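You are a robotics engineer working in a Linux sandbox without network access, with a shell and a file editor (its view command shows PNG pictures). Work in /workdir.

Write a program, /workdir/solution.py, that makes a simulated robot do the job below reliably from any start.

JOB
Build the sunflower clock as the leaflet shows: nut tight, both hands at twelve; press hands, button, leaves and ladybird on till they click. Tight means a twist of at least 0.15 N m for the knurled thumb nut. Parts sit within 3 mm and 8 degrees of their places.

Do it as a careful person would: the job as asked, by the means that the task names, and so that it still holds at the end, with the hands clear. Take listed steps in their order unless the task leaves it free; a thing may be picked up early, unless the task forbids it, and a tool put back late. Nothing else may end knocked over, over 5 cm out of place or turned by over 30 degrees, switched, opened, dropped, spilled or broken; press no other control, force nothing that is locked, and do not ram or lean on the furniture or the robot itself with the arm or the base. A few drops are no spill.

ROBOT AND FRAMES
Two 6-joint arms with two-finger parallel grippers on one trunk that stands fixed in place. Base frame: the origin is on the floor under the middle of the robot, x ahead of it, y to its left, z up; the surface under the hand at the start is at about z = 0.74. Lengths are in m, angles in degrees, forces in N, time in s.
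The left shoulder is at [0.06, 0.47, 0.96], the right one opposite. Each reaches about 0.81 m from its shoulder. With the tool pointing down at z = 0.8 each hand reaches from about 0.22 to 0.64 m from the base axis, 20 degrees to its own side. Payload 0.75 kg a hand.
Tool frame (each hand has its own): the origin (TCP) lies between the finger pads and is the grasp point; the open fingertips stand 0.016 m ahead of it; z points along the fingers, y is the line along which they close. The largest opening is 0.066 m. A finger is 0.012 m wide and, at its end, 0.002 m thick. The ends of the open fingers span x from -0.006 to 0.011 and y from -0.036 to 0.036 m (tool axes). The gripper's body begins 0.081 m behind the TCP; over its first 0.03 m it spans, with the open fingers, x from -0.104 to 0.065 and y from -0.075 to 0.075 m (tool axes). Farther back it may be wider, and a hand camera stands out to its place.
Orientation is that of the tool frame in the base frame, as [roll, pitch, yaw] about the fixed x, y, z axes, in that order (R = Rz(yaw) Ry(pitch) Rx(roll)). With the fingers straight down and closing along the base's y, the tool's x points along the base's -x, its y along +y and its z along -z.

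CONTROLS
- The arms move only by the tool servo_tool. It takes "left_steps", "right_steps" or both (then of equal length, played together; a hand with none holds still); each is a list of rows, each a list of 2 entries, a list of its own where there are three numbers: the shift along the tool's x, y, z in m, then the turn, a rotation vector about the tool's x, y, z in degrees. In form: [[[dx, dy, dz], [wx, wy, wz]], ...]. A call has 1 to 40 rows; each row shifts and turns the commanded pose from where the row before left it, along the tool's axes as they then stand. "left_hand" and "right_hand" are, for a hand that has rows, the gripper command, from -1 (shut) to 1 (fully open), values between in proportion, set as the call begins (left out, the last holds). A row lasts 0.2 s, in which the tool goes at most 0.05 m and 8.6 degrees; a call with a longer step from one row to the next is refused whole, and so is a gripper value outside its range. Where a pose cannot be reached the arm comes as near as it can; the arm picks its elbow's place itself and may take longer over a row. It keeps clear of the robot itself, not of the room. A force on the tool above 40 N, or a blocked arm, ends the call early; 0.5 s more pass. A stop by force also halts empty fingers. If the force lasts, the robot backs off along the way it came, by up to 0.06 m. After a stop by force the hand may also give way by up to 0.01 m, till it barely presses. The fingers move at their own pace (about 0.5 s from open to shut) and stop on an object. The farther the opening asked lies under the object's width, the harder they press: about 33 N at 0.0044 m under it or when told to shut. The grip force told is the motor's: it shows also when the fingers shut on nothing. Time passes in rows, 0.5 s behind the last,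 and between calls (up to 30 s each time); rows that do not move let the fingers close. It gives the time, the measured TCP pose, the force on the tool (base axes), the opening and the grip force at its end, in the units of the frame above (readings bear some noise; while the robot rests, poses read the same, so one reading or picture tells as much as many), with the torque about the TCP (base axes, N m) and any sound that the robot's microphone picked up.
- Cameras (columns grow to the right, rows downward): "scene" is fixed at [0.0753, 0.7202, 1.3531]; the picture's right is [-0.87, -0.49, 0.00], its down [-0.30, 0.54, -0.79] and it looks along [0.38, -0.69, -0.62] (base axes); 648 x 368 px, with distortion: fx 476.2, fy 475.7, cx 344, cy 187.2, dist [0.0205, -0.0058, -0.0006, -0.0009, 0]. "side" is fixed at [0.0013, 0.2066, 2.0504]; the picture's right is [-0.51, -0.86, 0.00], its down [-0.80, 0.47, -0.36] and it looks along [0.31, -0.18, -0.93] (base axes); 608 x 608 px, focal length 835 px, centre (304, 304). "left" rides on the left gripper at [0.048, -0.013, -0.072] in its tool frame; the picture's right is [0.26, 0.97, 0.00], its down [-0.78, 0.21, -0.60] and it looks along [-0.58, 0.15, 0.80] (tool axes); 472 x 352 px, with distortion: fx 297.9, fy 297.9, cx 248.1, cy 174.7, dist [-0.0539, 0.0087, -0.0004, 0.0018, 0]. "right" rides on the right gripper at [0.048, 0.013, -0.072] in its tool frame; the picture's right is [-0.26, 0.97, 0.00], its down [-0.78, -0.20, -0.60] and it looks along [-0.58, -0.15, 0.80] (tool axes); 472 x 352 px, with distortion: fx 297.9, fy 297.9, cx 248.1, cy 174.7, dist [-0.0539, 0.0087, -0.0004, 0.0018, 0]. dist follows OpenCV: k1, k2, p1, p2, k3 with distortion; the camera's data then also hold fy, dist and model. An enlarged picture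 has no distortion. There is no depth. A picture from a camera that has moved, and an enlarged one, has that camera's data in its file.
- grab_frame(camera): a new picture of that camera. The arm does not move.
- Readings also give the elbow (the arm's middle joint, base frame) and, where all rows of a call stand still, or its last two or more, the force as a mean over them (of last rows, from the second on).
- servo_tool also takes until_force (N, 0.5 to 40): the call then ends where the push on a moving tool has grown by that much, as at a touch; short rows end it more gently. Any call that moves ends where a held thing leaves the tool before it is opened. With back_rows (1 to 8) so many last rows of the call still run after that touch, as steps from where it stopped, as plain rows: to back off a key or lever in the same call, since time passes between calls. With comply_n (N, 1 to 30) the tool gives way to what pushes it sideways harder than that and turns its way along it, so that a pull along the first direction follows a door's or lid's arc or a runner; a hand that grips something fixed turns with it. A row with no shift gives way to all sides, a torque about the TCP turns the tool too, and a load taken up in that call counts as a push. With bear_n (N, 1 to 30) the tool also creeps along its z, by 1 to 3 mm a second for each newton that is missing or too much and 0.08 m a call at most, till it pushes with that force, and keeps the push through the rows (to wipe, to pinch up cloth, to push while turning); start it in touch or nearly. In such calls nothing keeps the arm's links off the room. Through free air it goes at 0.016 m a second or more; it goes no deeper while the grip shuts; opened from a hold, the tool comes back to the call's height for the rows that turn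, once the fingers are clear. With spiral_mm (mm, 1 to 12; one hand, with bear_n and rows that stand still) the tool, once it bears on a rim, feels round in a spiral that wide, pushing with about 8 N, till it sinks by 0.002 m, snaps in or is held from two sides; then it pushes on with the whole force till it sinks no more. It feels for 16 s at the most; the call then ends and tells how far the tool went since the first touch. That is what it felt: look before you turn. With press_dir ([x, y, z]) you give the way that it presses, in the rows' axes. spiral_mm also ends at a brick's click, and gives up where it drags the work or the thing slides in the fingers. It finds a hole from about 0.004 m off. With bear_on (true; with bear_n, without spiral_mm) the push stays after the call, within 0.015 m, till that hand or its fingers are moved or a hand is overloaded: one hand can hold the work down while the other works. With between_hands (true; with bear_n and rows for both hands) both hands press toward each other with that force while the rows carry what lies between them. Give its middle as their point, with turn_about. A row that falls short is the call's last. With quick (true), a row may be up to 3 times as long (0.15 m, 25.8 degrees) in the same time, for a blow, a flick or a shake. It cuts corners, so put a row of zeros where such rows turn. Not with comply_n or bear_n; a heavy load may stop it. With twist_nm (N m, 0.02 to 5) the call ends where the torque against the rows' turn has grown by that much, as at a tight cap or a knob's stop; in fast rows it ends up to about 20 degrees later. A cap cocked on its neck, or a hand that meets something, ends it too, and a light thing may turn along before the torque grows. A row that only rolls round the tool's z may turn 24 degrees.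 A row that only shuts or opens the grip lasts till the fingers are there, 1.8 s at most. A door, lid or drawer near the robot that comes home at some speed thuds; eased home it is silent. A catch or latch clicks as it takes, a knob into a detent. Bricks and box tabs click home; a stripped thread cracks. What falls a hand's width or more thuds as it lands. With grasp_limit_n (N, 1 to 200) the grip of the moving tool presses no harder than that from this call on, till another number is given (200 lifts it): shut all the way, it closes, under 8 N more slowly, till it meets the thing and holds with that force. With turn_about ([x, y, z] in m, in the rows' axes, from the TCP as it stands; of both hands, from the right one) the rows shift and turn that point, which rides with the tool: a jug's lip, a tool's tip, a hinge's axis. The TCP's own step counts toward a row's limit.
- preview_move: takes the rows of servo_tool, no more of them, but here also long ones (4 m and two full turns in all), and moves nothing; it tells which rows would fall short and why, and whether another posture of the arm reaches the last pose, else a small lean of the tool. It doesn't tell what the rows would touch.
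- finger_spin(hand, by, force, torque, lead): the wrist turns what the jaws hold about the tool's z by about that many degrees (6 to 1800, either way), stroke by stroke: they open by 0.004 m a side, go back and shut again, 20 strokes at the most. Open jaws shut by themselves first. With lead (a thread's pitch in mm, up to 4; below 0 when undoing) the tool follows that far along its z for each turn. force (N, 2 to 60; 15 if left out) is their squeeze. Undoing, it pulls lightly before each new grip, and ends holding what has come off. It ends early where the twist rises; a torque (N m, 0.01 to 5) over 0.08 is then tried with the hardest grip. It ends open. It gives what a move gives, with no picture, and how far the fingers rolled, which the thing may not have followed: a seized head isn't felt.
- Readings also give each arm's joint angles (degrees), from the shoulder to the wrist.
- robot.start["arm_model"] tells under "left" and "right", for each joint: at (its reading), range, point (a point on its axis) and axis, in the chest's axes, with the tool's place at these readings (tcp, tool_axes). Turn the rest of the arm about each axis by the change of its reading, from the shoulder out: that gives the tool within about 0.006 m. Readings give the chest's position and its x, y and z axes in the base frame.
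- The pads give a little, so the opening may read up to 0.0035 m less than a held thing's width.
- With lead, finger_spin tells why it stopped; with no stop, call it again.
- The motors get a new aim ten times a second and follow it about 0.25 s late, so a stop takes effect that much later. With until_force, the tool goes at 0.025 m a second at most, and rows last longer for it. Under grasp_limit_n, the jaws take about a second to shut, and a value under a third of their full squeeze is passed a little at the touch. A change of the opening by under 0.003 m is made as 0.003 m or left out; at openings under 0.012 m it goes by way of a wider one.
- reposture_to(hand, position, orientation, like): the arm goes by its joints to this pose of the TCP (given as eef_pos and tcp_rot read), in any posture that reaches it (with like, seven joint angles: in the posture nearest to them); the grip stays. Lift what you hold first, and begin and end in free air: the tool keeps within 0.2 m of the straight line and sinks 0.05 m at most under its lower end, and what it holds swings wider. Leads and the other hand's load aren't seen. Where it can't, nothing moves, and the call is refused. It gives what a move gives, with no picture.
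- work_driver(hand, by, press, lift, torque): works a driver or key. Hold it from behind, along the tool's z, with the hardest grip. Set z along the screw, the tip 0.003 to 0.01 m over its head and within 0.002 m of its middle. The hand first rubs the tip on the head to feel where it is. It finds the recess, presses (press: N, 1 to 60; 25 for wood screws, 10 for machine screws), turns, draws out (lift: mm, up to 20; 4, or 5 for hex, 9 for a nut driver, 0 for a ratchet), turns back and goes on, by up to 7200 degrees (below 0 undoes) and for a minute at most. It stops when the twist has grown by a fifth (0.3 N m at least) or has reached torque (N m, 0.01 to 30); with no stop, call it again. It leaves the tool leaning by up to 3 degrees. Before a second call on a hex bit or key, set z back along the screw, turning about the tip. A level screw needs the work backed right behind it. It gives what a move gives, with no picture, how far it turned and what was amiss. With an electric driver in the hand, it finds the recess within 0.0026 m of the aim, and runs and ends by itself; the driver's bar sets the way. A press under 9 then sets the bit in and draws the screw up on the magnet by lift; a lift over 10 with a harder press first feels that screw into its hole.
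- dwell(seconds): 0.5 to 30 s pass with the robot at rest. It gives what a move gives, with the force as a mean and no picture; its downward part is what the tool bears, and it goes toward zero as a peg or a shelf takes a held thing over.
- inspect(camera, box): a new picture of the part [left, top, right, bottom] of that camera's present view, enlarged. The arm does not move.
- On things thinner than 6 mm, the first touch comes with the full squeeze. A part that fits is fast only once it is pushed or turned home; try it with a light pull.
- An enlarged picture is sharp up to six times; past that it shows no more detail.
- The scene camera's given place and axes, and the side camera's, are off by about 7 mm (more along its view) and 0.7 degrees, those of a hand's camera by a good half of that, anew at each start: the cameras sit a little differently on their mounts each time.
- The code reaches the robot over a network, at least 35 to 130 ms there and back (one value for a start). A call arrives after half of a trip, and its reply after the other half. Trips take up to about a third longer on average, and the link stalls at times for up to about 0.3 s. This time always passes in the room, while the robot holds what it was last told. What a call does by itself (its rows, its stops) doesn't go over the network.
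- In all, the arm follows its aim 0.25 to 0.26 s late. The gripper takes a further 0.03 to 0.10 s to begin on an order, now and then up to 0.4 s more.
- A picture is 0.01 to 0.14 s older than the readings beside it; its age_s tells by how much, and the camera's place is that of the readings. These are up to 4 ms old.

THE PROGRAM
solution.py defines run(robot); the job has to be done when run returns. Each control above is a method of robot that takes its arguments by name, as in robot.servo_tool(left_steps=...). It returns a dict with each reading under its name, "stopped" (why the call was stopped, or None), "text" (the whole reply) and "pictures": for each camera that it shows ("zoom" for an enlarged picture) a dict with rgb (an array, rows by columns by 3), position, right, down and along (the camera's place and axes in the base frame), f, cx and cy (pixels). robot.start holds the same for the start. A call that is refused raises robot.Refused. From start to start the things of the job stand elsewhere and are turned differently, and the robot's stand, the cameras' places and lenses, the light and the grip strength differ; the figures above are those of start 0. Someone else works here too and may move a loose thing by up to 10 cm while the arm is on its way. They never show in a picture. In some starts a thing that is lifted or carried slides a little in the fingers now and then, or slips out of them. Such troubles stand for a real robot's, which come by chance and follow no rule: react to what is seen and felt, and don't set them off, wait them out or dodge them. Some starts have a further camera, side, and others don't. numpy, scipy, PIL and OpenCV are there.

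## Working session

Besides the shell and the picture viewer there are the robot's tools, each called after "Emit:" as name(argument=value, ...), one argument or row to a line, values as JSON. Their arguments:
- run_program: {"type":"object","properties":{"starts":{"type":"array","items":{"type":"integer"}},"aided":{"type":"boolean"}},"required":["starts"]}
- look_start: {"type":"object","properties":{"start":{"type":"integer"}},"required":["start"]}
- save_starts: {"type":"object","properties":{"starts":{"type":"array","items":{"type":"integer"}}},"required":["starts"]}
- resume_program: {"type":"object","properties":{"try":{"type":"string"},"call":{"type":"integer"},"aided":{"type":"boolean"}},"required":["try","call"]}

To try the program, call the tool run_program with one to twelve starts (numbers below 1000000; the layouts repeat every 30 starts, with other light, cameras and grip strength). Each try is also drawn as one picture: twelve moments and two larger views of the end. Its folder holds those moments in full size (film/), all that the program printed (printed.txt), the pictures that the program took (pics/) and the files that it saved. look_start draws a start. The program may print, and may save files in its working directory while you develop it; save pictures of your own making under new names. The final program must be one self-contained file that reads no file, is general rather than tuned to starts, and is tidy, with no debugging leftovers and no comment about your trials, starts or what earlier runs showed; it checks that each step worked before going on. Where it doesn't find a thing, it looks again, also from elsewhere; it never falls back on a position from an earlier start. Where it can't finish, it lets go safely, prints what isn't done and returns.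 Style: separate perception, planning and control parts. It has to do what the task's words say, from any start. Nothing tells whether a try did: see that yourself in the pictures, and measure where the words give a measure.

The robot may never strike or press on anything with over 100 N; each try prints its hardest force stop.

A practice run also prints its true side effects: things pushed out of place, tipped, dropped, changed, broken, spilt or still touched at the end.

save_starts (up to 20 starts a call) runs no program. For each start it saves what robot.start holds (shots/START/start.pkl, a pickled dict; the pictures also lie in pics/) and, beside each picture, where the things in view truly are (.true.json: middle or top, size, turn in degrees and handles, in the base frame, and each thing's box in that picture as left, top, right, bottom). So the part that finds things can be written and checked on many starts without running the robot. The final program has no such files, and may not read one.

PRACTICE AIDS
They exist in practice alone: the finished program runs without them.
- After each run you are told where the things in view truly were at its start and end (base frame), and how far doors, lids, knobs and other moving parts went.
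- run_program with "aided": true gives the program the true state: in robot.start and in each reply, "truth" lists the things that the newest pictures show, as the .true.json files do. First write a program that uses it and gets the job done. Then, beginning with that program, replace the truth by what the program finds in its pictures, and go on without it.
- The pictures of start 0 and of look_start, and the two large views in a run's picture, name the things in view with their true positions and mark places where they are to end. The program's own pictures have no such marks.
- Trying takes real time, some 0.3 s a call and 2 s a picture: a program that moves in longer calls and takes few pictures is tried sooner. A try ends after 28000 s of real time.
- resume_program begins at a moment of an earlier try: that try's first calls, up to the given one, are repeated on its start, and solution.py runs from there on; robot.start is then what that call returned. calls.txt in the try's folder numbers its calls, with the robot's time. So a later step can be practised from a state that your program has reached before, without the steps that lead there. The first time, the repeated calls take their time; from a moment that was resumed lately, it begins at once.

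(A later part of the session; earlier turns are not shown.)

```bash
cd /workdir; cat src/50_job.py
```

```text
# =============================================================================
# Control: finding, carrying and setting down
# =============================================================================

class Setback(Exception):
    """A step has not worked; the text says how."""


def require(condition, complaint):
    if not condition:
        raise Setback(complaint)


class Handler:
    """Finds the parts, and moves them about on the table."""
    REST = (0.30, 0.50, 1.05)
    VIEWPOINTS = ([(0.40, 0.28, 1.03), (0.22, 0.30, 1.03), (0.22, 0.10, 1.03), (0.38, 0.12, 1.03),
                   (0.42, 0.18, 0.97, 90), (0.28, 0.06, 0.93, 20), (0.24, 0.20, 1.03, 60)],
                  [(0.30, 0.38, 1.03), (0.30, 0.20, 1.03, -30), (0.42, 0.05, 1.03), (0.20, 0.02, 1.03),
                   (0.30, 0.25, 1.0, 60)])
    SOFT_GRIP = 14

    def __init__(self, robot):
        self.ear = Ear()
        self.arms = [Arm(robot, side, self.ear) for side in ('left', 'right')]
        self.scene = Scene(self.arms)
        self.planner = None
        self.origins = {}

    def other(self, arm):
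        return self.arms[arm is self.arms[0]]

    def calibrate(self, arm):
        """Finds how the camera sits on the hand. If the fingers do not show well, it tries over another background."""
        for viewpoint in (*self.VIEWPOINTS[0][:2], self.REST):
            seen = []
            for gap, slack in ((FULL_OPENING, 4), (25 * MM, 1)):
                arm.set_gap(gap)
                seen.append(self.scene.calibrate(arm, slack))
            if all(seen):
                return
            arm.glide(Planner.viewpoint(arm, *viewpoint))
        raise Setback(f'the {arm.side} camera does not show the fingers well')

    def tour(self, viewpoints, look):
        for arm in self.arms:
            for viewpoint in viewpoints:
                arm.glide(Planner.viewpoint(arm, *viewpoint))
                look(arm)
            arm.glide(Planner.viewpoint(arm, *self.REST))

    def survey(self):
        """Looks for all loose parts afresh. While one is in doubt it looks on top of the others, and from elsewhere."""
        scene = self.scene
        for arm in self.arms:
            self.rest(arm)
            arm.set_gap(FULL_OPENING)
        scene.forget_loose()
        looks = (scene.spot, scene.spot_aloft) if self.planner else (scene.spot,)
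        for viewpoints, look in itertools.product(self.VIEWPOINTS, looks):
            if scene.doubtful():
                self.tour(viewpoints, look)
        require(scene.stalk.certainty, 'the stalk is not to be seen')
        scene.biases_known = True
        scene.map_strangers()
        scene.review_clock()
        self.planner = self.planner or Planner(scene)

    def travel(self, arm, goal, load=None):
        arm.rebase(arm.joints + arm.lead)
        arm.reset(arm.bias)
        arm.follow(self.planner.way(arm, goal, load))
        require(not arm.reply['stopped'] and norm(arm.pose[:3, 3] - goal[:3, 3]) < 0.03, 'a move has ended early')

    def rest(self, arm):
        goal = Planner.viewpoint(arm, *self.REST)
        if self.planner is None:
            arm.glide(goal)
        elif norm(arm.pose[:3, 3] - goal[:3, 3]) > 0.05:
            self.travel(arm, goal)

    def sight(self, arm, part, doubt):
        return self.scene.sight(arm, part, doubt) or self.scene.sight(arm, part, 2.5 * doubt)

    def approach(self, part, move):
        """Brings the open fingers to their place at a resting part."""
        arm, name = move.arm, part.kind.name
        self.rest(self.other(arm))
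        self.travel(arm, backed(part.pose @ move.hold, 0.07))
        arm.set_gap(opening_for(move.pinch))
        require(self.sight(arm, part, 10 * MM) and self.scene.keeps_turn(arm, part), f'the {name} is not where it was')
        arm.settle(backed(part.pose @ move.hold, 0.022), FINGERTIPS, 2 * MM, 5 * MM)
        require(self.sight(arm, part, 3 * MM), f'the {name} is lost from sight')
        for _ in range(4):
            arm.settle(part.pose @ move.hold, FINGERTIPS, 0.9 * MM, MM)
            self.sight(arm, part, 2 * MM)
            error = apply(inverse(part.pose @ move.hold) @ arm.pose, FINGERTIPS) - FINGERTIPS
            if np.abs(error).max() < 1.3 * MM:
                break

    def take(self, part, move, force=None):
        """Closes the fingers on a resting part."""
        arm = move.arm
        self.approach(part, move)
        arm.grip(force or (self.SOFT_GRIP if move.pinch.width > 45 else 200))
        require(-6 < arm.gap / MM - move.pinch.width < 3, f'the fingers have missed the {part.kind.name}')
        self.scene.sight(arm, part, 3 * MM, tool_slack=floating(0.1, 0.05))
        self.origins[part] = replace(move, hold=inverse(part.pose) @ arm.pose, goal=part.pose)
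        part.frame.attach(arm.tool)

    def holds(self, arm, part):
        return arm.gap / MM > 0.6 * self.origins[part].pinch.width

    def check_hold(self, arm, part):
        """Measures the part in the fingers, where it may have slid."""
        require(self.holds(arm, part), f'the {part.kind.name} has slipped out')
        require(any(self.scene.sight_held(arm, part, doubt * MM) for doubt in (2, 6)), f'the {part.kind.name} has slid')

    def pick(self, part, move):
        self.take(part, move)
        move.arm.glide(shifted(move.arm.pose, 0.03 * UP))
        self.check_hold(move.arm, part)

    def set_down(self, part, move):
        arm = move.arm
        arm.glide(shifted(move.goal @ inverse(part.frame.local), -0.004 * UP), 0.3, free=False)
        arm.ease()
        arm.set_gap(opening_for(move.pinch))
        part.lay_flat()
        arm.glide(shifted(backed(arm.pose, 0.04), 0.01 * UP))

    def check_place(self, part, move):
        """Has the free hand look under a part that is about to be set down, as another may have got there meanwhile."""
        arm, place = self.other(move.arm), footprint(part.kind, move.goal)
        place[:, 2] = TABLE_Z
        lookout = self.planner.lookout(arm, place.mean(0), [move.arm.pose])
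        if lookout:
            arm.set_gap(FULL_OPENING)
            self.travel(arm, lookout.goal)
            taken = self.scene.shows_any(arm, self.planner.waiting(), place)
            self.rest(arm)
            require(not taken, f'a part lies in the way of the {part.kind.name}')

    def shift(self, part, move):
        """Carries the part to the goal; the stalk is slid there once it bears other parts."""
        require(move, f'there is no way to move the {part.kind.name}')
        if self.scene.riding(part.frame):
            self.take(part, move)
        else:
            self.pick(part, move)
            self.travel(move.arm, shifted(move.goal @ inverse(part.frame.local), 0.04 * UP), part)
            if part is self.scene.stalk:
                self.check_place(part, move)
            self.check_hold(move.arm, part)
        self.set_down(part, move)
        require(self.sight(move.arm, part, 6 * MM), f'the {part.kind.name} does not lie where it was put')

    def drag(self, part, move):
        """Drags the part by its hole. It swings round on the way, so it has to be looked for afterwards."""
        require(move, f'the {part.kind.name} lies out of reach')
        arm = move.arm
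        self.approach(part, move)
        arm.set_gap(0)
        arm.dip(FINGERTIPS, 8 * MM, free=False)
        arm.glide(shifted(move.goal @ move.hold, -8 * MM * UP), 0.2, free=False)
        arm.glide(shifted(arm.pose, 0.03 * UP), 0.5)
        part.frame.local = move.goal
        self.survey()
        require(part.certainty and not self.planner.is_under_deck(part), f'the {part.kind.name} has not come along')

    def relay(self, part):
        """Moves the part to a place from which it can be built in, or nearer to that."""
        if self.planner.is_under_deck(part):
            self.drag(part, self.planner.hooking(part))
        move = self.planner.parking(part, may_displace=part.radius > 0.05)
        require(move, f'there is no place for the {part.kind.name}')
        covered = footprint(part.kind, move.goal)
        for other in self.planner.waiting():
            if other is not part and self.planner.gap(other, covered) < 5 * MM:
                self.shift(other, self.planner.parking(other, [covered]))
        self.shift(part, move)

    def make_room(self, margin):
        for part in self.planner.waiting():
            if is_aloft(part.pose) or self.planner.gap(part, clock_footprint(self.planner.site, part.kind)) < margin:
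                self.relay(part)

    def place_stalk(self, kind):
        """Sees to it that the stalk lies where the hands can do that step, with room for the clock."""
        planner, stalk = self.planner, self.scene.stalk
        for _ in range(4):
            if planner.stalk_is_handy(kind):
                break
            planner.choose_site()
            self.make_room(planner.CLOCK_MARGIN)
            move = planner.transfer(stalk, [planner.site], (0, 15, 25, 33))
            if self.scene.riding(stalk.frame) or (move and move.cost < 14):
                self.shift(stalk, move)
            else:
                self.relay(stalk)
        require(planner.stalk_is_handy(kind), 'the stalk lies out of reach')
        planner.site = stalk.pose
        self.make_room(planner.CLOCK_MARGIN / 2)

    def post_lookout(self, arm, part, busy):
        """Brings the hand to where it sees the part's seat from the side, clear of the other hand's poses."""
        target = apply(self.scene.stalk.pose @ part.kind.seat_pose(), 0.015 * UP)
        arm.set_gap(FULL_OPENING)
        move = self.planner.lookout(arm, target, [self.other(arm).pose, *busy])
        require(move, 'the clock lies out of reach')
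        self.travel(arm, move.goal)
        self.scene.sight(arm, self.scene.stalk, 6 * MM, lying(0.5, 0.3))

    def inspect_seat(self, part):
        """Measures a part that was left on its post from both sides; returns whether it is seated."""
        for arm in self.arms:
            self.post_lookout(arm, part, [])
        if not self.scene.find_on_post(self.arms, part):
            part.forget()
            raise Setback(f'the {part.kind.name} is not on its post')
        return part.check_seat(self.ear.clicked)

    def stays_on_post(self, arm, part):
        """Whether a part that the hand has brought is threaded on its post, and is not to be taken off again."""
        if part is self.scene.stalk:
            return False
        from_table = self.origins[part].goal[2, 3] < TABLE_Z + 6 * MM
        gate = part.kind.gates[-1] if from_table and self.holds(arm, part) else part.kind.tip
        return self.scene.is_past(part, gate * MM)

    def let_go(self, arm):
        """Frees the hand: a part on its post or on the table stays there, any other goes back to where it lay."""
        for part in self.scene.riding(arm.tool):
            origin = self.origins[part]
            if self.stays_on_post(arm, part):
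                part.frame.attach(self.scene.stalk.frame)
            elif not self.holds(arm, part):
                part.forget()
            elif part.pose[2, 3] < TABLE_Z + 6 * MM:
                part.lay_flat()
            else:
                part.frame.local = inverse(origin.hold)
                arm.follow(self.planner.way(arm, shifted(origin.goal @ origin.hold, 0.02 * UP), part))
                self.set_down(part, origin)
        arm.set_gap(min(arm.gap + 10 * MM, FULL_OPENING))
        arm.glide(backed(arm.pose, np.clip(TABLE_Z + 0.05 - arm.pose[2, 3], 0, 0.04)))
        arm.glide(shifted(arm.pose, UP * max(TABLE_Z + 0.14 - arm.pose[2, 3], 0)))


# =============================================================================
# Control: putting a part on its post
# =============================================================================

class Fitting:
    """One hand brings a part to its seat on the stalk while the other looks on from the side."""
    PRESSES = (20, 26, 30)

    def __init__(self, handler, part, move):
        self.handler, self.scene, self.stalk, self.ear = handler, handler.scene, handler.scene.stalk, handler.ear
        self.part, self.kind, self.move = part, part.kind, move
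        self.arm, self.observer = move.arm, handler.other(move.arm)
        self.seat = inverse(self.stalk.pose) @ move.goal

    def offset(self):
        """Where the part is from its seat."""
        return step_between(self.stalk.pose @ self.seat, self.part.pose)

    def height(self):
        return self.seat[2, 3] + self.offset()[2]

    def hole(self):
        """The foot of the part's hole in the tool's frame."""
        return self.part.frame.local[:3, 3]

    def hover(self, height):
        """The tool's pose that has the part over its seat, at that height on the stalk."""
        return self.stalk.pose @ shifted(self.seat, (height - self.seat[2, 3]) * UP) @ inverse(self.part.frame.local)

    def miss(self):
        """The sideways shift that brings the hole onto the post's axis."""
        return apply(self.hover(self.height()), self.hole()) - self.part.pose[:3, 3]

    def guesses(self, doubt):
        """Other ways in which the part may sit in the hand: swung about the fingertips, or along the line of sight."""
        held = self.part.frame.local
        if self.kind in (RING, DIAL):
            return [pose_of(FINGERTIPS, turn((0, angle * DEG, 0))) @ pose_of(-FINGERTIPS) @ held
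                    for angle in (np.arange(-12, 12, 2.5) if doubt > 1 else (2, -2, -4, -6))]
        away = unit(self.hole() - self.arm.camera.local[:3, 3])
        return [shifted(held, depth * MM * away) for depth in ((1.7, -1.7, 3.5, -3.5) if doubt > 1 else ())]

    def look(self, doubts=(0.4, 2)):
        """Measures the part against the clock; a hand that has lost the clock from sight looks for it again."""
        arms = (self.arm, self.observer)
        for doubt in doubts:
            witnesses = self.scene.watch(arms, self.part, floating(doubt, 2 * doubt), self.guesses(doubt))
            if len(witnesses) == 2 and witnesses[self.arm] > 0.55:
                break
            for arm in set(arms).difference(witnesses):
                self.scene.sight(arm, self.stalk, 12 * MM, lying(0.5, 0.3) if witnesses else None)
        yaw = yaw_of(inverse(self.stalk.pose @ self.seat) @ self.part.pose)
        self.seat = self.seat @ flat_pose(0, 0, 0, yaw - self.kind.misturn(yaw))
        require(self.handler.holds(self.arm, self.part), f'the {self.kind.name} has slipped out')
        require(witnesses or self.ear.clicked, f'the {self.kind.name} is lost from sight')

    def run(self):
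        handler, part, arm = self.handler, self.part, self.arm
        if part.loose:
            handler.pick(part, self.move)
            handler.travel(arm, self.hover((self.kind.tip + 18) * MM), part)
            handler.check_hold(arm, part)
            require(handler.sight(arm, self.stalk, 10 * MM), 'the stalk is not where it was')
        else:
            handler.take(part, self.move)
        handler.post_lookout(self.observer, part, [self.hover(self.seat[2, 3])])
        self.look((2, 3))
        for gate in self.kind.gates:
            self.pass_gate(gate * MM)
        self.lower()
        if self.kind.clicks and not self.ear.clicked:
            self.press_home()
        self.release()

    def pass_gate(self, gate):
        """Takes the part down past a tip or a shoulder of the post, feeling for the hole where it is nearly in."""
        dipped = False
        for _ in range(8):
            if self.scene.is_past(self.part, gate):
                return
            dipped = not (dipped and norm(self.miss()) < 1.8 * MM)
            if dipped:
                self.aim(gate)
                self.arm.dip(self.hole(), self.height() - gate + 6 * MM, free=False)
            else:
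                self.arm.dip(self.hole(), self.height() - gate + 5 * MM, free=False)
                self.arm.feel(self.hole(), self.miss(), 1.5 * MM, self.height() - gate + 2 * MM)
            self.look()
        require(self.scene.is_past(self.part, gate), f'the {self.kind.name} does not go on')

    def aim(self, gate):
        """Brings the hole just above the gate, to where a dip of the arm takes it through."""
        for _ in range(5):
            above, way = self.height() - gate, self.arm.dip_way(self.hole())
            lands_off = norm((self.miss() - above * way)[:2])
            on_target = 0.5 * MM < above < 8 * MM and lands_off < 0.8 * MM and norm(self.offset()[3:]) < 2.5 * DEG
            if on_target or self.scene.is_past(self.part, gate):
                return
            if above < MM:
                self.arm.dip(self.hole(), above - 3 * MM)
            goal = shifted(self.hover(gate), -(6 if above > 10 * MM else 3) * MM * way)
            self.arm.settle(goal, self.hole(), 0.6 * MM, 1.8 * MM)
            self.look()

    def lower(self):
        """Takes the part down bit by bit till it rests, and turns it the right way."""
        rest, last_gate = self.kind.rest * MM, self.kind.gates[-1] * MM
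        for _ in range(4):
            if self.height() < rest + 2.5 * MM and abs(self.offset()[5]) < 1.5 * DEG:
                return
            descent = np.clip(self.height() - rest + 2 * MM, 0, 10 * MM)
            self.arm.glide(self.hover(self.height() - descent), 0.25, free=False)
            self.look()
            require(self.scene.is_past(self.part, last_gate + MM), f'the {self.kind.name} does not go down')

    def square_up(self):
        """Grips a hub anew if it sits askew between the fingers, as it would turn under the press."""
        part, arm, square = self.part, self.arm, self.kind.pinches[0]
        bearing = yaw_of(inverse(part.pose) @ arm.pose @ HANGING)
        skew = wrap(bearing - square.bearing * DEG, np.pi)
        if self.kind.has_hub and abs(skew) > 4 * DEG:
            part.frame.attach(self.stalk.frame)
            arm.set_gap(opening_for(square))
            arm.settle(part.pose @ hold_of(replace(square, bearing=(bearing - skew) / DEG), 0), FINGERTIPS, MM, MM)
            arm.grip()
            part.frame.attach(arm.tool)
            self.look((2, 3))
            self.lower()

    def press_home(self):
        """Presses ever harder till the part clicks, even if the hand pulls it out again as it lets up."""
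        self.ear.forget()
        self.square_up()
        for force in self.PRESSES:
            if not self.ear.last_sound:
                self.arm.press(force)
                self.look()

    def release(self):
        """Lets go, and measures where the part has come to rest."""
        self.part.frame.attach(self.stalk.frame)
        self.arm.set_gap((self.move.pinch.width + 8) * MM)
        self.arm.glide(shifted(self.arm.pose, 0.03 * UP), 0.5)
        self.scene.find_on_post((self.arm, self.observer), self.part)
        self.part.check_seat(self.ear.clicked)

    def push_from_above(self):
        """Presses on top of a part that lies right but is not clicked. Without a grip, nothing pulls it out again."""
        arm, kind = self.arm, self.kind
        top = Pinch(0, 0, kind.solids[0].top / MM + 3, self.move.pinch.bearing, self.move.pinch.width)
        self.handler.approach(self.part, replace(self.move, pinch=top, hold=hold_of(top, 0)))
        arm.set_gap(8 * MM if kind.has_hub else 0)
        arm.dip(FINGERTIPS, 4 * MM, free=False)
        for force in self.PRESSES:
            if not self.ear.clicked:
                arm.press(force)
        arm.glide(shifted(arm.pose, 0.03 * UP), 0.5)


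# =============================================================================
# Control: running the nut down
# =============================================================================

class Tightening:
    """One hand holds the stalk by its stem, and the other turns the nut, stroke by stroke."""
    STROKES = 24
    SWING = 135 * DEG
    TWISTS = (0.25, 0.25, 0.25, 0.25, 0.22, 0.2, 0.18)

    def __init__(self, handler):
        self.handler, self.scene = handler, handler.scene
        self.stalk, self.nut = self.scene.stalk, self.scene.parts[NUT]
        stem = apply(self.stalk.pose, np.array([STEM_END.x, STEM_END.y, 0]) * MM)
        self.holder, self.turner = sorted(handler.arms, key=lambda arm: norm(arm.kinematics.shoulder - stem))

    def look(self):
        arms, nut = (self.turner, self.holder), self.nut
        for _ in range(2):
            if self.scene.watch(arms, nut, [0.3, 0.3, 1, 0.3, 0.3, 5]):
                nut.frame.anchor = nut.on_post(NUT.seat[2] * MM + np.clip(self.gap(), 0, NUT.thread * MM))
                return
            for arm in arms:
                self.scene.sight(arm, self.stalk, 10 * MM)
        raise Setback('the thumb nut is lost from sight')

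    def gap(self):
        """How far the nut is from the disc."""
        return self.nut.frame.local[2, 3] - NUT.seat[2] * MM

    def round_nut(self, yaw):
        """The tool's pose that has the nut between the fingertips."""
        hold = hold_of(Pinch(0, 0, max(3 - self.gap() / MM, 1.5), 0, 26), 0)
        return flat_pose(*self.nut.pose[:3, 3], yaw) @ hold

    def centre(self):
        turner = self.turner
        for _ in range(3):
            self.look()
            goal = self.round_nut(yaw_of(turner.pose @ HANGING))
            miss = norm(apply(goal, FINGERTIPS) - apply(turner.pose, FINGERTIPS))
            turner.settle(goal, FINGERTIPS, MM, 1.2 * MM)
            if miss < 5 * MM:
                return

    def stroke(self, twist):
        """Turns the nut as far as the wrist goes; returns whether that twist has stopped it almost at once."""
        turner = self.turner
        turner.roll_to(-self.SWING)
        self.centre()
        turner.grip()
        if turner.gap > 20 * MM:
            turner.roll_to(self.SWING, twist_nm=twist)
        stopped = turner.gap > 20 * MM and 'torque' in (turner.reply['stopped'] or '')
        turner.set_gap(40 * MM)
        return stopped and turner.joints[5] < 45 * DEG - self.SWING

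    def run_down(self):
        """Turns the nut till it is tight. Once it is down, less twist is asked by and by, as the fingers may slip."""
        twists = list(self.TWISTS)
        for _ in range(self.STROKES):
            if self.stroke(twists[0]) and self.gap() < 1.5 * MM:
                return
            if self.gap() < 0.7 * MM:
                twists = twists[1:] or twists
        raise Setback('the thumb nut does not get tight')

    def run(self):
        handler, holder, turner = self.handler, self.holder, self.turner
        handler.take(self.stalk, Move(0, holder, STEM_END, hold_of(STEM_END, 42)), handler.SOFT_GRIP)
        facing = bearing_of(turner.kinematics.shoulder - self.nut.pose[:3, 3])
        handler.travel(turner, shifted(self.round_nut(facing), 0.06 * UP))
        turner.set_gap(40 * MM)
        require(self.scene.sight(turner, self.stalk, 6 * MM, lying(0.5, 0.3)), 'the stalk is not where it was')
        turner.settle(shifted(self.round_nut(facing), 0.015 * UP), FINGERTIPS, 2 * MM, 4 * MM)
        self.run_down()
        self.nut.frame.local = self.nut.frame.anchor = self.nut.on_post(NUT.seat[2] * MM)
        for arm in (turner, holder):
            handler.let_go(arm)


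# =============================================================================
# Control: the job
# =============================================================================

class Job:
    SETBACKS = 14

    def __init__(self, robot):
        self.handler = Handler(robot)
        self.scene = self.handler.scene
        self.tight = False

    def undone(self):
        return [kind for kind in STEPS if not self.scene.parts[kind].seated or (kind is NUT and not self.tight)]

    def build_in(self, part):
        handler = self.handler
        require(part.certainty, f'the {part.kind.name} is not to be seen')
        for attempt in range(4):
            move = handler.planner.mounting(part)
            if not part.loose or (move and move.cost < 7 + 2 * attempt):
                break
            handler.relay(part)
        for _ in range(4):
            if part.seated or (not part.loose and handler.inspect_seat(part)):
                return
            move = handler.planner.mounting(part)
            require(move, f'the {part.kind.name} lies out of reach')
            if not part.loose and part.kind.clicks and part.lies_right(3):
                Fitting(handler, part, move).push_from_above()
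            else:
                Fitting(handler, part, move).run()
        require(part.seated, f'the {part.kind.name} is not home')

    def step(self, kind):
        part = self.scene.parts[kind]
        self.handler.place_stalk(kind)
        if part.seated:
            Tightening(self.handler).run()
            self.tight = True
        else:
            self.build_in(part)
        self.handler.ear.forget()

    @staticmethod
    def attempt(action, *arguments):
        """Runs the action and returns whether it went well. No fault may keep the hands from letting go afterwards."""
        try:
            action(*arguments)
        except Exception as trouble:
            print(f'Setback: {trouble}.')
            return False
        return True

    def build(self):
        self.handler.survey()
        while self.undone():
            self.step(self.undone()[0])

    def run(self):
        handler = self.handler
        for arm in handler.arms:
            self.attempt(handler.calibrate, arm)
        for _ in range(self.SETBACKS):
            if self.attempt(self.build):
                break
            for arm in handler.arms:
                self.attempt(handler.let_go, arm)
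        for arm in handler.arms:
            self.attempt(handler.rest, arm)
        undone = ', '.join(kind.name for kind in self.undone())
        print(f'Not done: {undone}.' if undone else 'The clock is built.')


def run(robot):
    Job(robot).run()
```

```bash
cd /workdir; cat src/25_scene.py
```

```text
# =============================================================================
# Perception: what is where
# =============================================================================

class Part(Body):
    """A part of the kit. Its frame rides on nothing while it lies loose, else on a hand or on the stalk."""
    NOWHERE = pose_of((0, 0, -1))

    def __init__(self, kind):
        super().__init__(kind.solids, Frame(self.NOWHERE))
        self.kind = kind
        self.certainty = 0.0

    @property
    def pose(self):
        return self.frame.world()

    @property
    def loose(self):
        return self.frame.parent is None

    @property
    def seated(self):
        return self.frame.anchor is not None

    def forget(self):
        self.frame.attach(None)
        self.frame.local, self.certainty = self.NOWHERE, 0.0

    def lay_flat(self):
        self.frame.attach(None)
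        self.frame.local = flat_pose(*self.pose[:2, 3], TABLE_Z, yaw_of(self.pose))

    def on_post(self, height):
        """Its pose on the stalk at that height, if it is centred and level."""
        return flat_pose(*self.kind.seat_pose()[:2, 3], height, yaw_of(self.frame.local))

    def swivels(self):
        """Starts for a fit, in case a part has turned about its hub: that alone would bear a wrong turn out."""
        angles = np.setdiff1d(np.arange(-36, 37, 6), 0) if self.kind.has_hub else ()
        return [{self.frame: self.frame.local @ flat_pose(0, 0, 0, angle * DEG)} for angle in angles]

    def lies_right(self, leeway):
        """Whether the part lies on its post as the leaflet shows, and at most so many mm too high."""
        pose = self.frame.local
        offset = (pose - self.on_post(self.kind.rest * MM))[:3, 3] / MM
        return (norm(offset[:2]) < 2.2 and -2.5 < offset[2] < leeway and abs(self.kind.misturn(yaw_of(pose))) < 7 * DEG
                and tilt_of(pose) < (3.5 if self.radius > 0.025 else 7) * DEG)

    def check_seat(self, clicked):
        """Counts the part as seated if it lies right, and returns that. Till it clicks, it stands a little proud."""
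        sits = self.lies_right(0.7 if self.kind.clicks and not clicked else 1.8)
        self.frame.anchor = self.on_post(self.kind.rest * MM) if sits else None
        return sits


def is_askew(pose):
    return tilt_of(pose) > 4 * DEG


def is_aloft(pose):
    """Whether a loose part at that pose lies on or against another thing."""
    return pose[2, 3] > TABLE_Z + 5 * MM or is_askew(pose)


def along_sight(eye, point, height):
    """The point at that height above the table that lies behind or before the given one."""
    return eye + (point - eye) * (TABLE_Z + height - eye[2]) / (point[2] - eye[2])


@dataclass
class Sighting:
    """Where a hand saw a loose part."""
    arm: object
    joints: np.ndarray
    part: Part
    relative: np.ndarray    # the part's pose in the tool's frame
    certainty: float
    maybe_aloft: bool

    def pose(self, bias):
        return self.arm.kinematics.pose(self.joints + bias) @ self.relative

    def place(self):
        """The part's pose. One that lies on the table is where the line of sight meets that."""
        pose = self.pose(self.arm.bias)
        if self.maybe_aloft and is_aloft(pose):
            return pose
        eye = apply(pose @ inverse(self.relative), self.arm.camera.local[:3, 3])
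        return flat_pose(*along_sight(eye, pose[:3, 3], 0), yaw_of(pose))


def joint_biases(arms, sightings):
    """How far each joint's reading is off, so that all sightings of a part have it flat on the table, at one place."""
    parts = list(dict.fromkeys(sighting.part for sighting in sightings))
    noise = np.r_[1.5, 1.5, 1, 0.5, 0.5, 0.3] * np.repeat([MM, DEG], 3)

    def residuals(values):
        biases, places = dict(zip(arms, values[:12].reshape(2, 6))), dict(zip(parts, values[12:].reshape(-1, 3)))
        misses = []
        for sighting in sightings:
            pose, (x, y, yaw) = sighting.pose(biases[sighting.arm]), places[sighting.part]
            misses.append(np.r_[pose[:3, 3] - (x, y, TABLE_Z), pose[:2, 2], wrap(yaw_of(pose) - yaw, 30 * DEG)] / noise)
        return np.r_[np.ravel(misses), values[:12] / np.radians(np.tile([2, 1, 2, 3, 3, 4], 2))]

    values = np.r_[arms[0].bias, arms[1].bias, np.ravel([(*p.pose[:2, 3], yaw_of(p.pose)) for p in parts])]
    for loss in ('soft_l1', 'cauchy'):
        values = least_squares(residuals, values, loss=loss, f_scale=1.5, x_scale=0.01, max_nfev=15).x
    return values[:12].reshape(2, 6)


def surroundings(parts, margin):
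    hull = np.vstack([part.world_hull() for part in parts])
    return np.vstack([hull + margin * heading(angle) for angle in np.arange(4) * np.pi / 2])


def perches(base):
    """Level poses, spread over the top of a part."""
    one_per_cell = {tuple(np.round(top / 0.014)): top for top in apply(base.pose, base.kind.skin)}
    return [pose_of(top) for top in one_per_cell.values()]


def slants(part, pose, eye):
    """Poses in which the part looks about as it does in the given one: nearer or farther, level or leaning."""
    leans = [np.eye(3), *(turn(14 * DEG * heading(angle)) for angle in np.arange(6) * np.pi / 3)]
    return [pose_of(along_sight(eye, apply(pose, part.middle), height), lean @ pose[:3, :3]) @ pose_of(-part.middle)
            for height, lean in itertools.product(np.arange(0.015, 0.1, 0.02), leans)]


def lying(shift, turn_by):
    """The slack of a thing that lies flat."""
    return [shift, shift, 1e-3, 1e-3, 1e-3, turn_by]


def floating(shift, turn_by):
    return [shift] * 3 + [turn_by] * 3


TOOL_SLACK = floating(1.5, 0.4)
SEAT_SLACK = [0.3, 0.3, 0.1, 0.1, 0.1, 1]


class Scene:
    """The parts and the other things on the table, as the hands' cameras show them."""

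    def __init__(self, arms):
        self.arms = arms
        self.parts = {kind: Part(kind) for kind in KIT}
        self.stalk = self.parts[STALK]
        self.table_colours = {}
        self.sightings, self.glances = [], []
        self.biases_known = False
        self.strangers = np.zeros((0, 2))

    def known(self):
        return [part for part in self.parts.values() if part.certainty]

    def hiders(self):
        return [*self.known(), *(body for arm in self.arms for body in arm.bodies)]

    def riding(self, frame):
        return [part for part in self.parts.values() if part.frame.parent is frame]

    def group(self, part):
        """The part and what is seated on it."""
        return [part, *(rider for rider in self.riding(part.frame) if rider.seated)]

    def is_past(self, part, gate):
        """Whether the part has surely gone over the gate of its post at that height."""
        pose = inverse(self.stalk.pose) @ part.pose
        lifted_side = pose[2, 3] + 0.15 * part.radius * tilt_of(pose)
        return (lifted_side < gate - part.kind.bite * MM and tilt_of(pose) < 12 * DEG
                and norm((pose - part.kind.seat_pose())[:2, 3]) < 4.5 * MM)

    def is_round_post(self, part):
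        """Whether the part lies so near the axis of its post that this must go through its hole."""
        pose = inverse(self.stalk.pose) @ part.pose
        return part.certainty > 0 and norm((pose - part.kind.seat_pose())[:2, 3]) < max(0.2 * part.radius, 7 * MM)

    def colour_view(self, arm, view):
        if arm not in self.table_colours:
            self.table_colours[arm] = table_colour(view)
        return ColourView(view, self.table_colours[arm])

    def calibrate(self, arm, slack):
        """Finds how the camera sits on the hand from where it sees the fingers."""
        fingers = list(arm.fingers.values())
        view = arm.picture()
        fit = Fit([view], [fingers], self.hiders(), {arm.camera: floating(slack, 0.1 * slack)})
        if slack > 1:
            fit.catch(0.012, 0).refine((20, 12, 8))
        return fit.refine((5, 3, 2)).keep(0.75)

    # -- finding things -----------------------------------------------------------------------------------------------

    def forget_loose(self):
        """Forgets the loose parts. The stalk, which others may hide, counts as lying where it did till it is seen."""
        self.sightings, self.glances = [], []
        self.stalk.certainty = min(self.stalk.certainty, 0.3)
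        for part in self.parts.values():
            if part.loose and part is not self.stalk:
                part.forget()

    def review_clock(self):
        """Counts parts that lie round their posts as brought there. If the clock does not look as it should, and no
        nut holds it together, its parts may have been knocked off their seats.
        """
        for kind in STEPS:
            if self.parts[kind].loose and self.is_round_post(self.parts[kind]):
                self.parts[kind].frame.attach(self.stalk.frame)
        if self.stalk in self.doubtful() and self.parts[NUT].loose:
            for rider in self.riding(self.stalk.frame):
                rider.frame.anchor = None

    def doubtful(self):
        return [part for part in self.parts.values() if part.loose and part.certainty < 0.7]

    def spot(self, arm):
        """Looks for the loose parts in what the hand's camera shows now, and keeps the likeliest place of each."""
        colours = self.colour_view(arm, arm.picture())
        self.glances.append((arm, arm.joints, colours))
        for part in sorted(self.parts.values(), key=lambda part: -part.radius):
            for pose in self.candidates(part, colours) if part.loose else ():
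                wanted = self.is_landmark(part) and norm(pose[:3, 3] - part.pose[:3, 3]) < 0.05
                if (wanted or part.certainty < 0.85) and not self.taken(pose[:3, 3], part):
                    self.add(self.examine(arm, part, pose))

    def spot_aloft(self, arm):
        """Looks for doubtful parts on or against others: by colour and, as brass hardly shows on yellow, by edges."""
        for part in self.doubtful():
            if self.riding(part.frame):
                continue
            colours = self.colour_view(arm, arm.picture())
            searches = [slants(part, shifted(pose, 0.03 * UP), colours.view.eye())
                        for pose in colours.candidates(part.kind, 0.03)[:2]]
            if 'ochre' in part.kind.colours:
                searches += [perches(base) for base in self.known() if base.radius > 0.025]
            for poses in searches:
                if part in self.doubtful():
                    self.try_poses(arm, part, poses)

    def try_poses(self, arm, part, poses):
        """Fits the part from each of these poses, and examines the best outcome."""
        before, hiders, trials = part.frame.local, [*{*self.hiders(), part}], []
        view = arm.picture(np.vstack([apply(pose, part.hull) for pose in poses]))
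        for pose in poses:
            part.frame.local = pose
            fit = Fit([view], [[part]], hiders, {part.frame: floating(8, 8)}).catch(0.012).refine((10, 6, 3))
            trials.append((fit.agreement([part]), part.pose))
        part.frame.local = before
        agreement, pose = max(trials, key=lambda trial: trial[0])
        if agreement > 0.45:
            self.add(self.examine(arm, part, pose, maybe_aloft=True))

    def candidates(self, part, colours):
        """Where the part may lie. A stalk that bears petals shows by them, and its turn by the green of its stem."""
        group = self.group(part)
        if len(group) == 1:
            return colours.candidates(part.kind)[:3]
        petals, before, turns = RING if self.parts[DIAL].loose else DIAL, part.frame.local, []
        heads = colours.candidates(petals, petals.rest * MM)[:2]
        for pose, other in itertools.product(heads, (np.eye(4), *PETAL_TURNS)):
            part.frame.local = pose @ other
            turns.append((colours.share(part, part.kind.colours, [*self.hiders(), *group]), part.pose))
        part.frame.local = before
        return [pose for green, pose in sorted(turns, key=lambda item: -item[0])[:2] if green > 0.3]

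    def is_landmark(self, part):
        """Whether sightings of the part are to tell the joints' biases."""
        return part.radius > 0.05 and not self.biases_known

    def taken(self, point, asker):
        """Whether a surely known part covers that point of the table."""
        return any(norm(apply(part.pose, part.kind.skin)[:, :2] - point[:2]).min() < 6 * MM for part in self.known()
                   if part.certainty > 0.75 and self.stalk not in (part, asker) and part is not asker)

    def examine(self, arm, part, pose, maybe_aloft=False):
        """Fits the part near that pose to an enlarged picture; the sighting tells how well that bears it out."""
        before, group = part.frame.local, self.group(part)
        part.frame.local = pose
        view = arm.picture(surroundings(group, 0.015))
        hiders = [*{*self.hiders(), *group}]
        rise, lean = (8, 8) if maybe_aloft else (6, 3) if self.is_landmark(part) else (1, 0.2)
        slack = {part.frame: [10, 10, rise, lean, lean, 10]}
        Fit([view], [group], hiders, slack).catch(0.012).refine((14, 10, 6, 4))
        clear = self.choose_turn(view, part, hiders)
        fit = Fit([view], [group], hiders, slack).refine((4, 2))
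        whole = sum(len(Outline(view, body, [part, *self.riding(part.frame)]).points) for body in group)
        shown = fit.support(group, view)[1] / max(whole, 1)
        colour = self.colour_view(arm, view).share(part, part.kind.colours, hiders)
        certainty = fit.agreement(group) * min(1, 0.3 + shown) * min(1, 0.4 + colour) * (1 if clear else 0.65)
        relative, part.frame.local = inverse(arm.pose) @ part.pose, before
        return Sighting(arm, arm.joints, part, relative, certainty, maybe_aloft)

    def choose_turn(self, view, part, hiders):
        """Gives the part that one of its lookalike poses which clearly fits best; returns whether there is one."""
        trials, found, group = [], part.pose, self.group(part)
        for other in (np.eye(4), *part.kind.lookalikes):
            part.frame.local = found @ other
            fit = Fit([view], [group], hiders, {part.frame: lying(3, 3)}).refine((6, 3))
            trials.append((fit.agreement(group), part.pose))
        (best, pose), *others = sorted(trials, key=lambda trial: -trial[0])
        clear = all(best - agreement > 0.02 for agreement, _ in others)
        part.frame.local = pose if clear else found
        return clear

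    def add(self, sighting):
        """Places each part by its best sighting, with the joints' biases that fit the landmarks best."""
        if sighting.certainty < 0.5:
            return
        self.sightings.append(sighting)
        self.place_sighted()
        sure = [seen for seen in self.sightings if self.is_landmark(seen.part) and seen.certainty > 0.7
                and norm(seen.place()[:3, 3] - seen.part.pose[:3, 3]) < 0.05]
        if any(seen is sighting for seen in sure):
            for arm, bias in zip(self.arms, joint_biases(self.arms, sure)):
                arm.reset(bias)
            self.place_sighted()

    def place_sighted(self):
        for sighting in sorted(self.sightings, key=lambda sighting: sighting.certainty):
            sighting.part.frame.local, sighting.part.certainty = sighting.place(), sighting.certainty

    def shows_any(self, arm, parts, place):
        """Whether the hand's camera shows one of the parts on these points of the table, wherever it was before."""
        room = room_map([place])
        colours = self.colour_view(arm, arm.picture(np.vstack([place + 0.04 * heading(k) for k in range(6)])))
        for part in parts:
            for pose in colours.candidates(part.kind, -0.3 * part.kind.solids[0].top):
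                if look_up(room, footprint(part.kind, pose)).min() < 10 * MM:
                    seen = self.examine(arm, part, pose)
                    if seen.certainty > 0.5 and look_up(room, footprint(part.kind, seen.place())).min() < 3 * MM:
                        return True
        return False

    def map_strangers(self):
        """Notes where coloured things stand that are no part of the kit."""
        vivid, bare = np.zeros(MAP_SHAPE, bool), np.zeros(MAP_SHAPE, bool)
        while self.glances:
            arm, joints, colours = self.glances.pop()
            colours.view.frame = Frame(arm.kinematics.pose(joints + arm.bias) @ arm.camera.local)
            mask = 1 - colours.mask(PLAIN)
            _, blobs = cv2.connectedComponents(mask)
            pixels = colours.view.project(np.vstack([apply(p.pose, p.kind.skin) for p in self.known()]))
            columns, rows = np.round(pixels[colours.view.inside(pixels)]).astype(int).T
            mask[np.isin(blobs, blobs[rows, columns])] = 0
            vivid |= cv2.morphologyEx(colours.from_above(mask, 0), cv2.MORPH_OPEN, disc_mask(5 * MM)) > 0
            bare |= cv2.erode(colours.from_above(colours.mask(['table']), 0), disc_mask(8 * MM)) > 0
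        self.strangers = MAP_CORNER + np.argwhere((vivid & ~bare)[::3, ::3])[:, ::-1] * 3 * CELL

    # -- measuring things that are about where they are expected ------------------------------------------------------

    def sight(self, arm, part, doubt, slack=None, tool_slack=TOOL_SLACK):
        """Measures a resting part, which may be that far off, and the hand's pose with it."""
        if part.frame.parent is self.stalk.frame:
            return self.sight(arm, self.stalk, doubt) and self.find_on_post([arm], part)
        group = self.group(part)
        view = arm.picture(surroundings(group, doubt + 5 * MM))
        slack = slack or (floating if is_aloft(part.pose) else lying)(doubt / MM, 3)
        fit = Fit([view], [group], self.hiders(), {part.frame: slack, arm.tool: tool_slack})
        return fit.solve(doubt, 8 * DEG).keep(0.5 if len(group) == 1 else 0.45)

    def keeps_turn(self, arm, part):
        """Whether a part that has just been measured lies the way round that it was taken to."""
        before = part.pose
        if part.loose and part.kind.lookalikes:
            self.choose_turn(arm.picture(surroundings([part], 5 * MM)), part, self.hiders())
        return abs(yaw_of(inverse(before) @ part.pose)) < 15 * DEG

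    def sight_held(self, arm, part, doubt):
        """Measures how a part sits in the hand. One view hardly tells its depth, so that is left to its swing."""
        group = self.group(part)
        view = arm.picture(surroundings(group, doubt + 3 * MM))
        slack = floating(doubt / MM, 1.5 * doubt / MM)
        slack[2] = 0.15 + slack[3] * DEG * norm(part.frame.local[:3, 3] - FINGERTIPS) / MM
        fit = Fit([view], [group], self.hiders(), {part.frame: slack}).solve(doubt, 8 * DEG, further=part.swivels())
        faint_edges = not part.kind.period or 'green' in part.kind.colours
        return fit.keep(0.4 if faint_edges else 0.5)

    def watch(self, arms, part, slack, guesses=()):
        """Measures a part against the clock, from the hand that handles it and maybe from the side.

        Returns the hands whose pictures bear the result out, each with how well it does so for the part.
        """
        if self.stalk.loose:
            self.stalk.lay_flat()
        clock = [built for built in self.group(self.stalk) if built is not part]
        post = self.stalk.pose @ part.kind.seat_pose()
        around = apply(post, np.c_[circle(0.032, 8), np.zeros(8)])
        near = [point + offset for point in (post[:3, 3], part.pose[:3, 3]) for offset in (-0.015 * UP, 0.02 * UP)]
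        crops = np.vstack([around, around - 0.02 * UP, surroundings([part], 3 * MM)]), np.vstack([around, near])
        views = {arm: arm.picture(crop) for arm, crop in zip(arms, crops)}
        slacks = {**{built.frame: SEAT_SLACK for built in clock}, **{arm.tool: TOOL_SLACK for arm in arms},
                  self.stalk.frame: [1, 1, 0.2, 0.3, 0.3, 0.7], part.frame: slack}
        starts = [{part.frame: guess} for guess in guesses]
        for witnesses in dict.fromkeys([tuple(arms), *zip(arms)]):
            fit = Fit([views[arm] for arm in witnesses], [[part], clock], self.hiders(), slacks)
            if fit.solve(5 * MM, starts=starts, further=part.swivels()).keep(0.45):
                return {arm: fit.support([part], views[arm])[0] for arm in witnesses}
        return {}

    def find_on_post(self, arms, part):
        """Measures a part that is left on its post: it rests on its seat, is caught above that, or hangs askew."""
        last, anchor = part.frame.local, part.frame.anchor
        caught = [part.on_post(gate * MM) for gate in part.kind.gates if gate < part.kind.tip]
        part.frame.local = part.frame.anchor = part.on_post(part.kind.rest * MM)
        witnesses = self.watch(arms, part, [0.5, 0.5, 10, 3, 3, 3], [last, *caught])
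        if not witnesses or (part.radius > 0.05 and is_askew(part.frame.local)):
            part.frame.local, part.frame.anchor = part.frame.local if witnesses else last, None
            witnesses = self.watch(arms, part, floating(5, 6)) or witnesses
        part.frame.anchor = anchor
        return witnesses
```

```bash
cd /workdir; python3 - <<'E'
import cv2, numpy as np, glob
picks=[('3003',299),('3003',325),('3004',255),('3005',257),('3007',227),('3007',247),('3009',355),('3010',333),('3010',359),('3011',253),('3011',293),('3012',238)]
tiles=[]
for s,c in picks:
    fs=sorted(glob.glob(f'runs/046_start{s}/place_*.png'))
    f=min(fs,key=lambda f:abs(int(f[-8:-4])-c-2))
    im=cv2.imread(f); h,w=im.shape[:2]; k=min(460/w,340/h)
    im=cv2.resize(im,None,fx=k,fy=k,interpolation=cv2.INTER_AREA); t=np.zeros((340,460,3),np.uint8); t[:im.shape[0],:im.shape[1]]=im
    cv2.putText(t,f'{s} {c}',(5,20),0,0.7,(0,0,255),2); tiles.append(t)
cv2.imwrite('tmp/places.png',np.vstack([np.hstack(tiles[i:i+4]) for i in (0,4,8)]))
E
```

```text
(no output)
```

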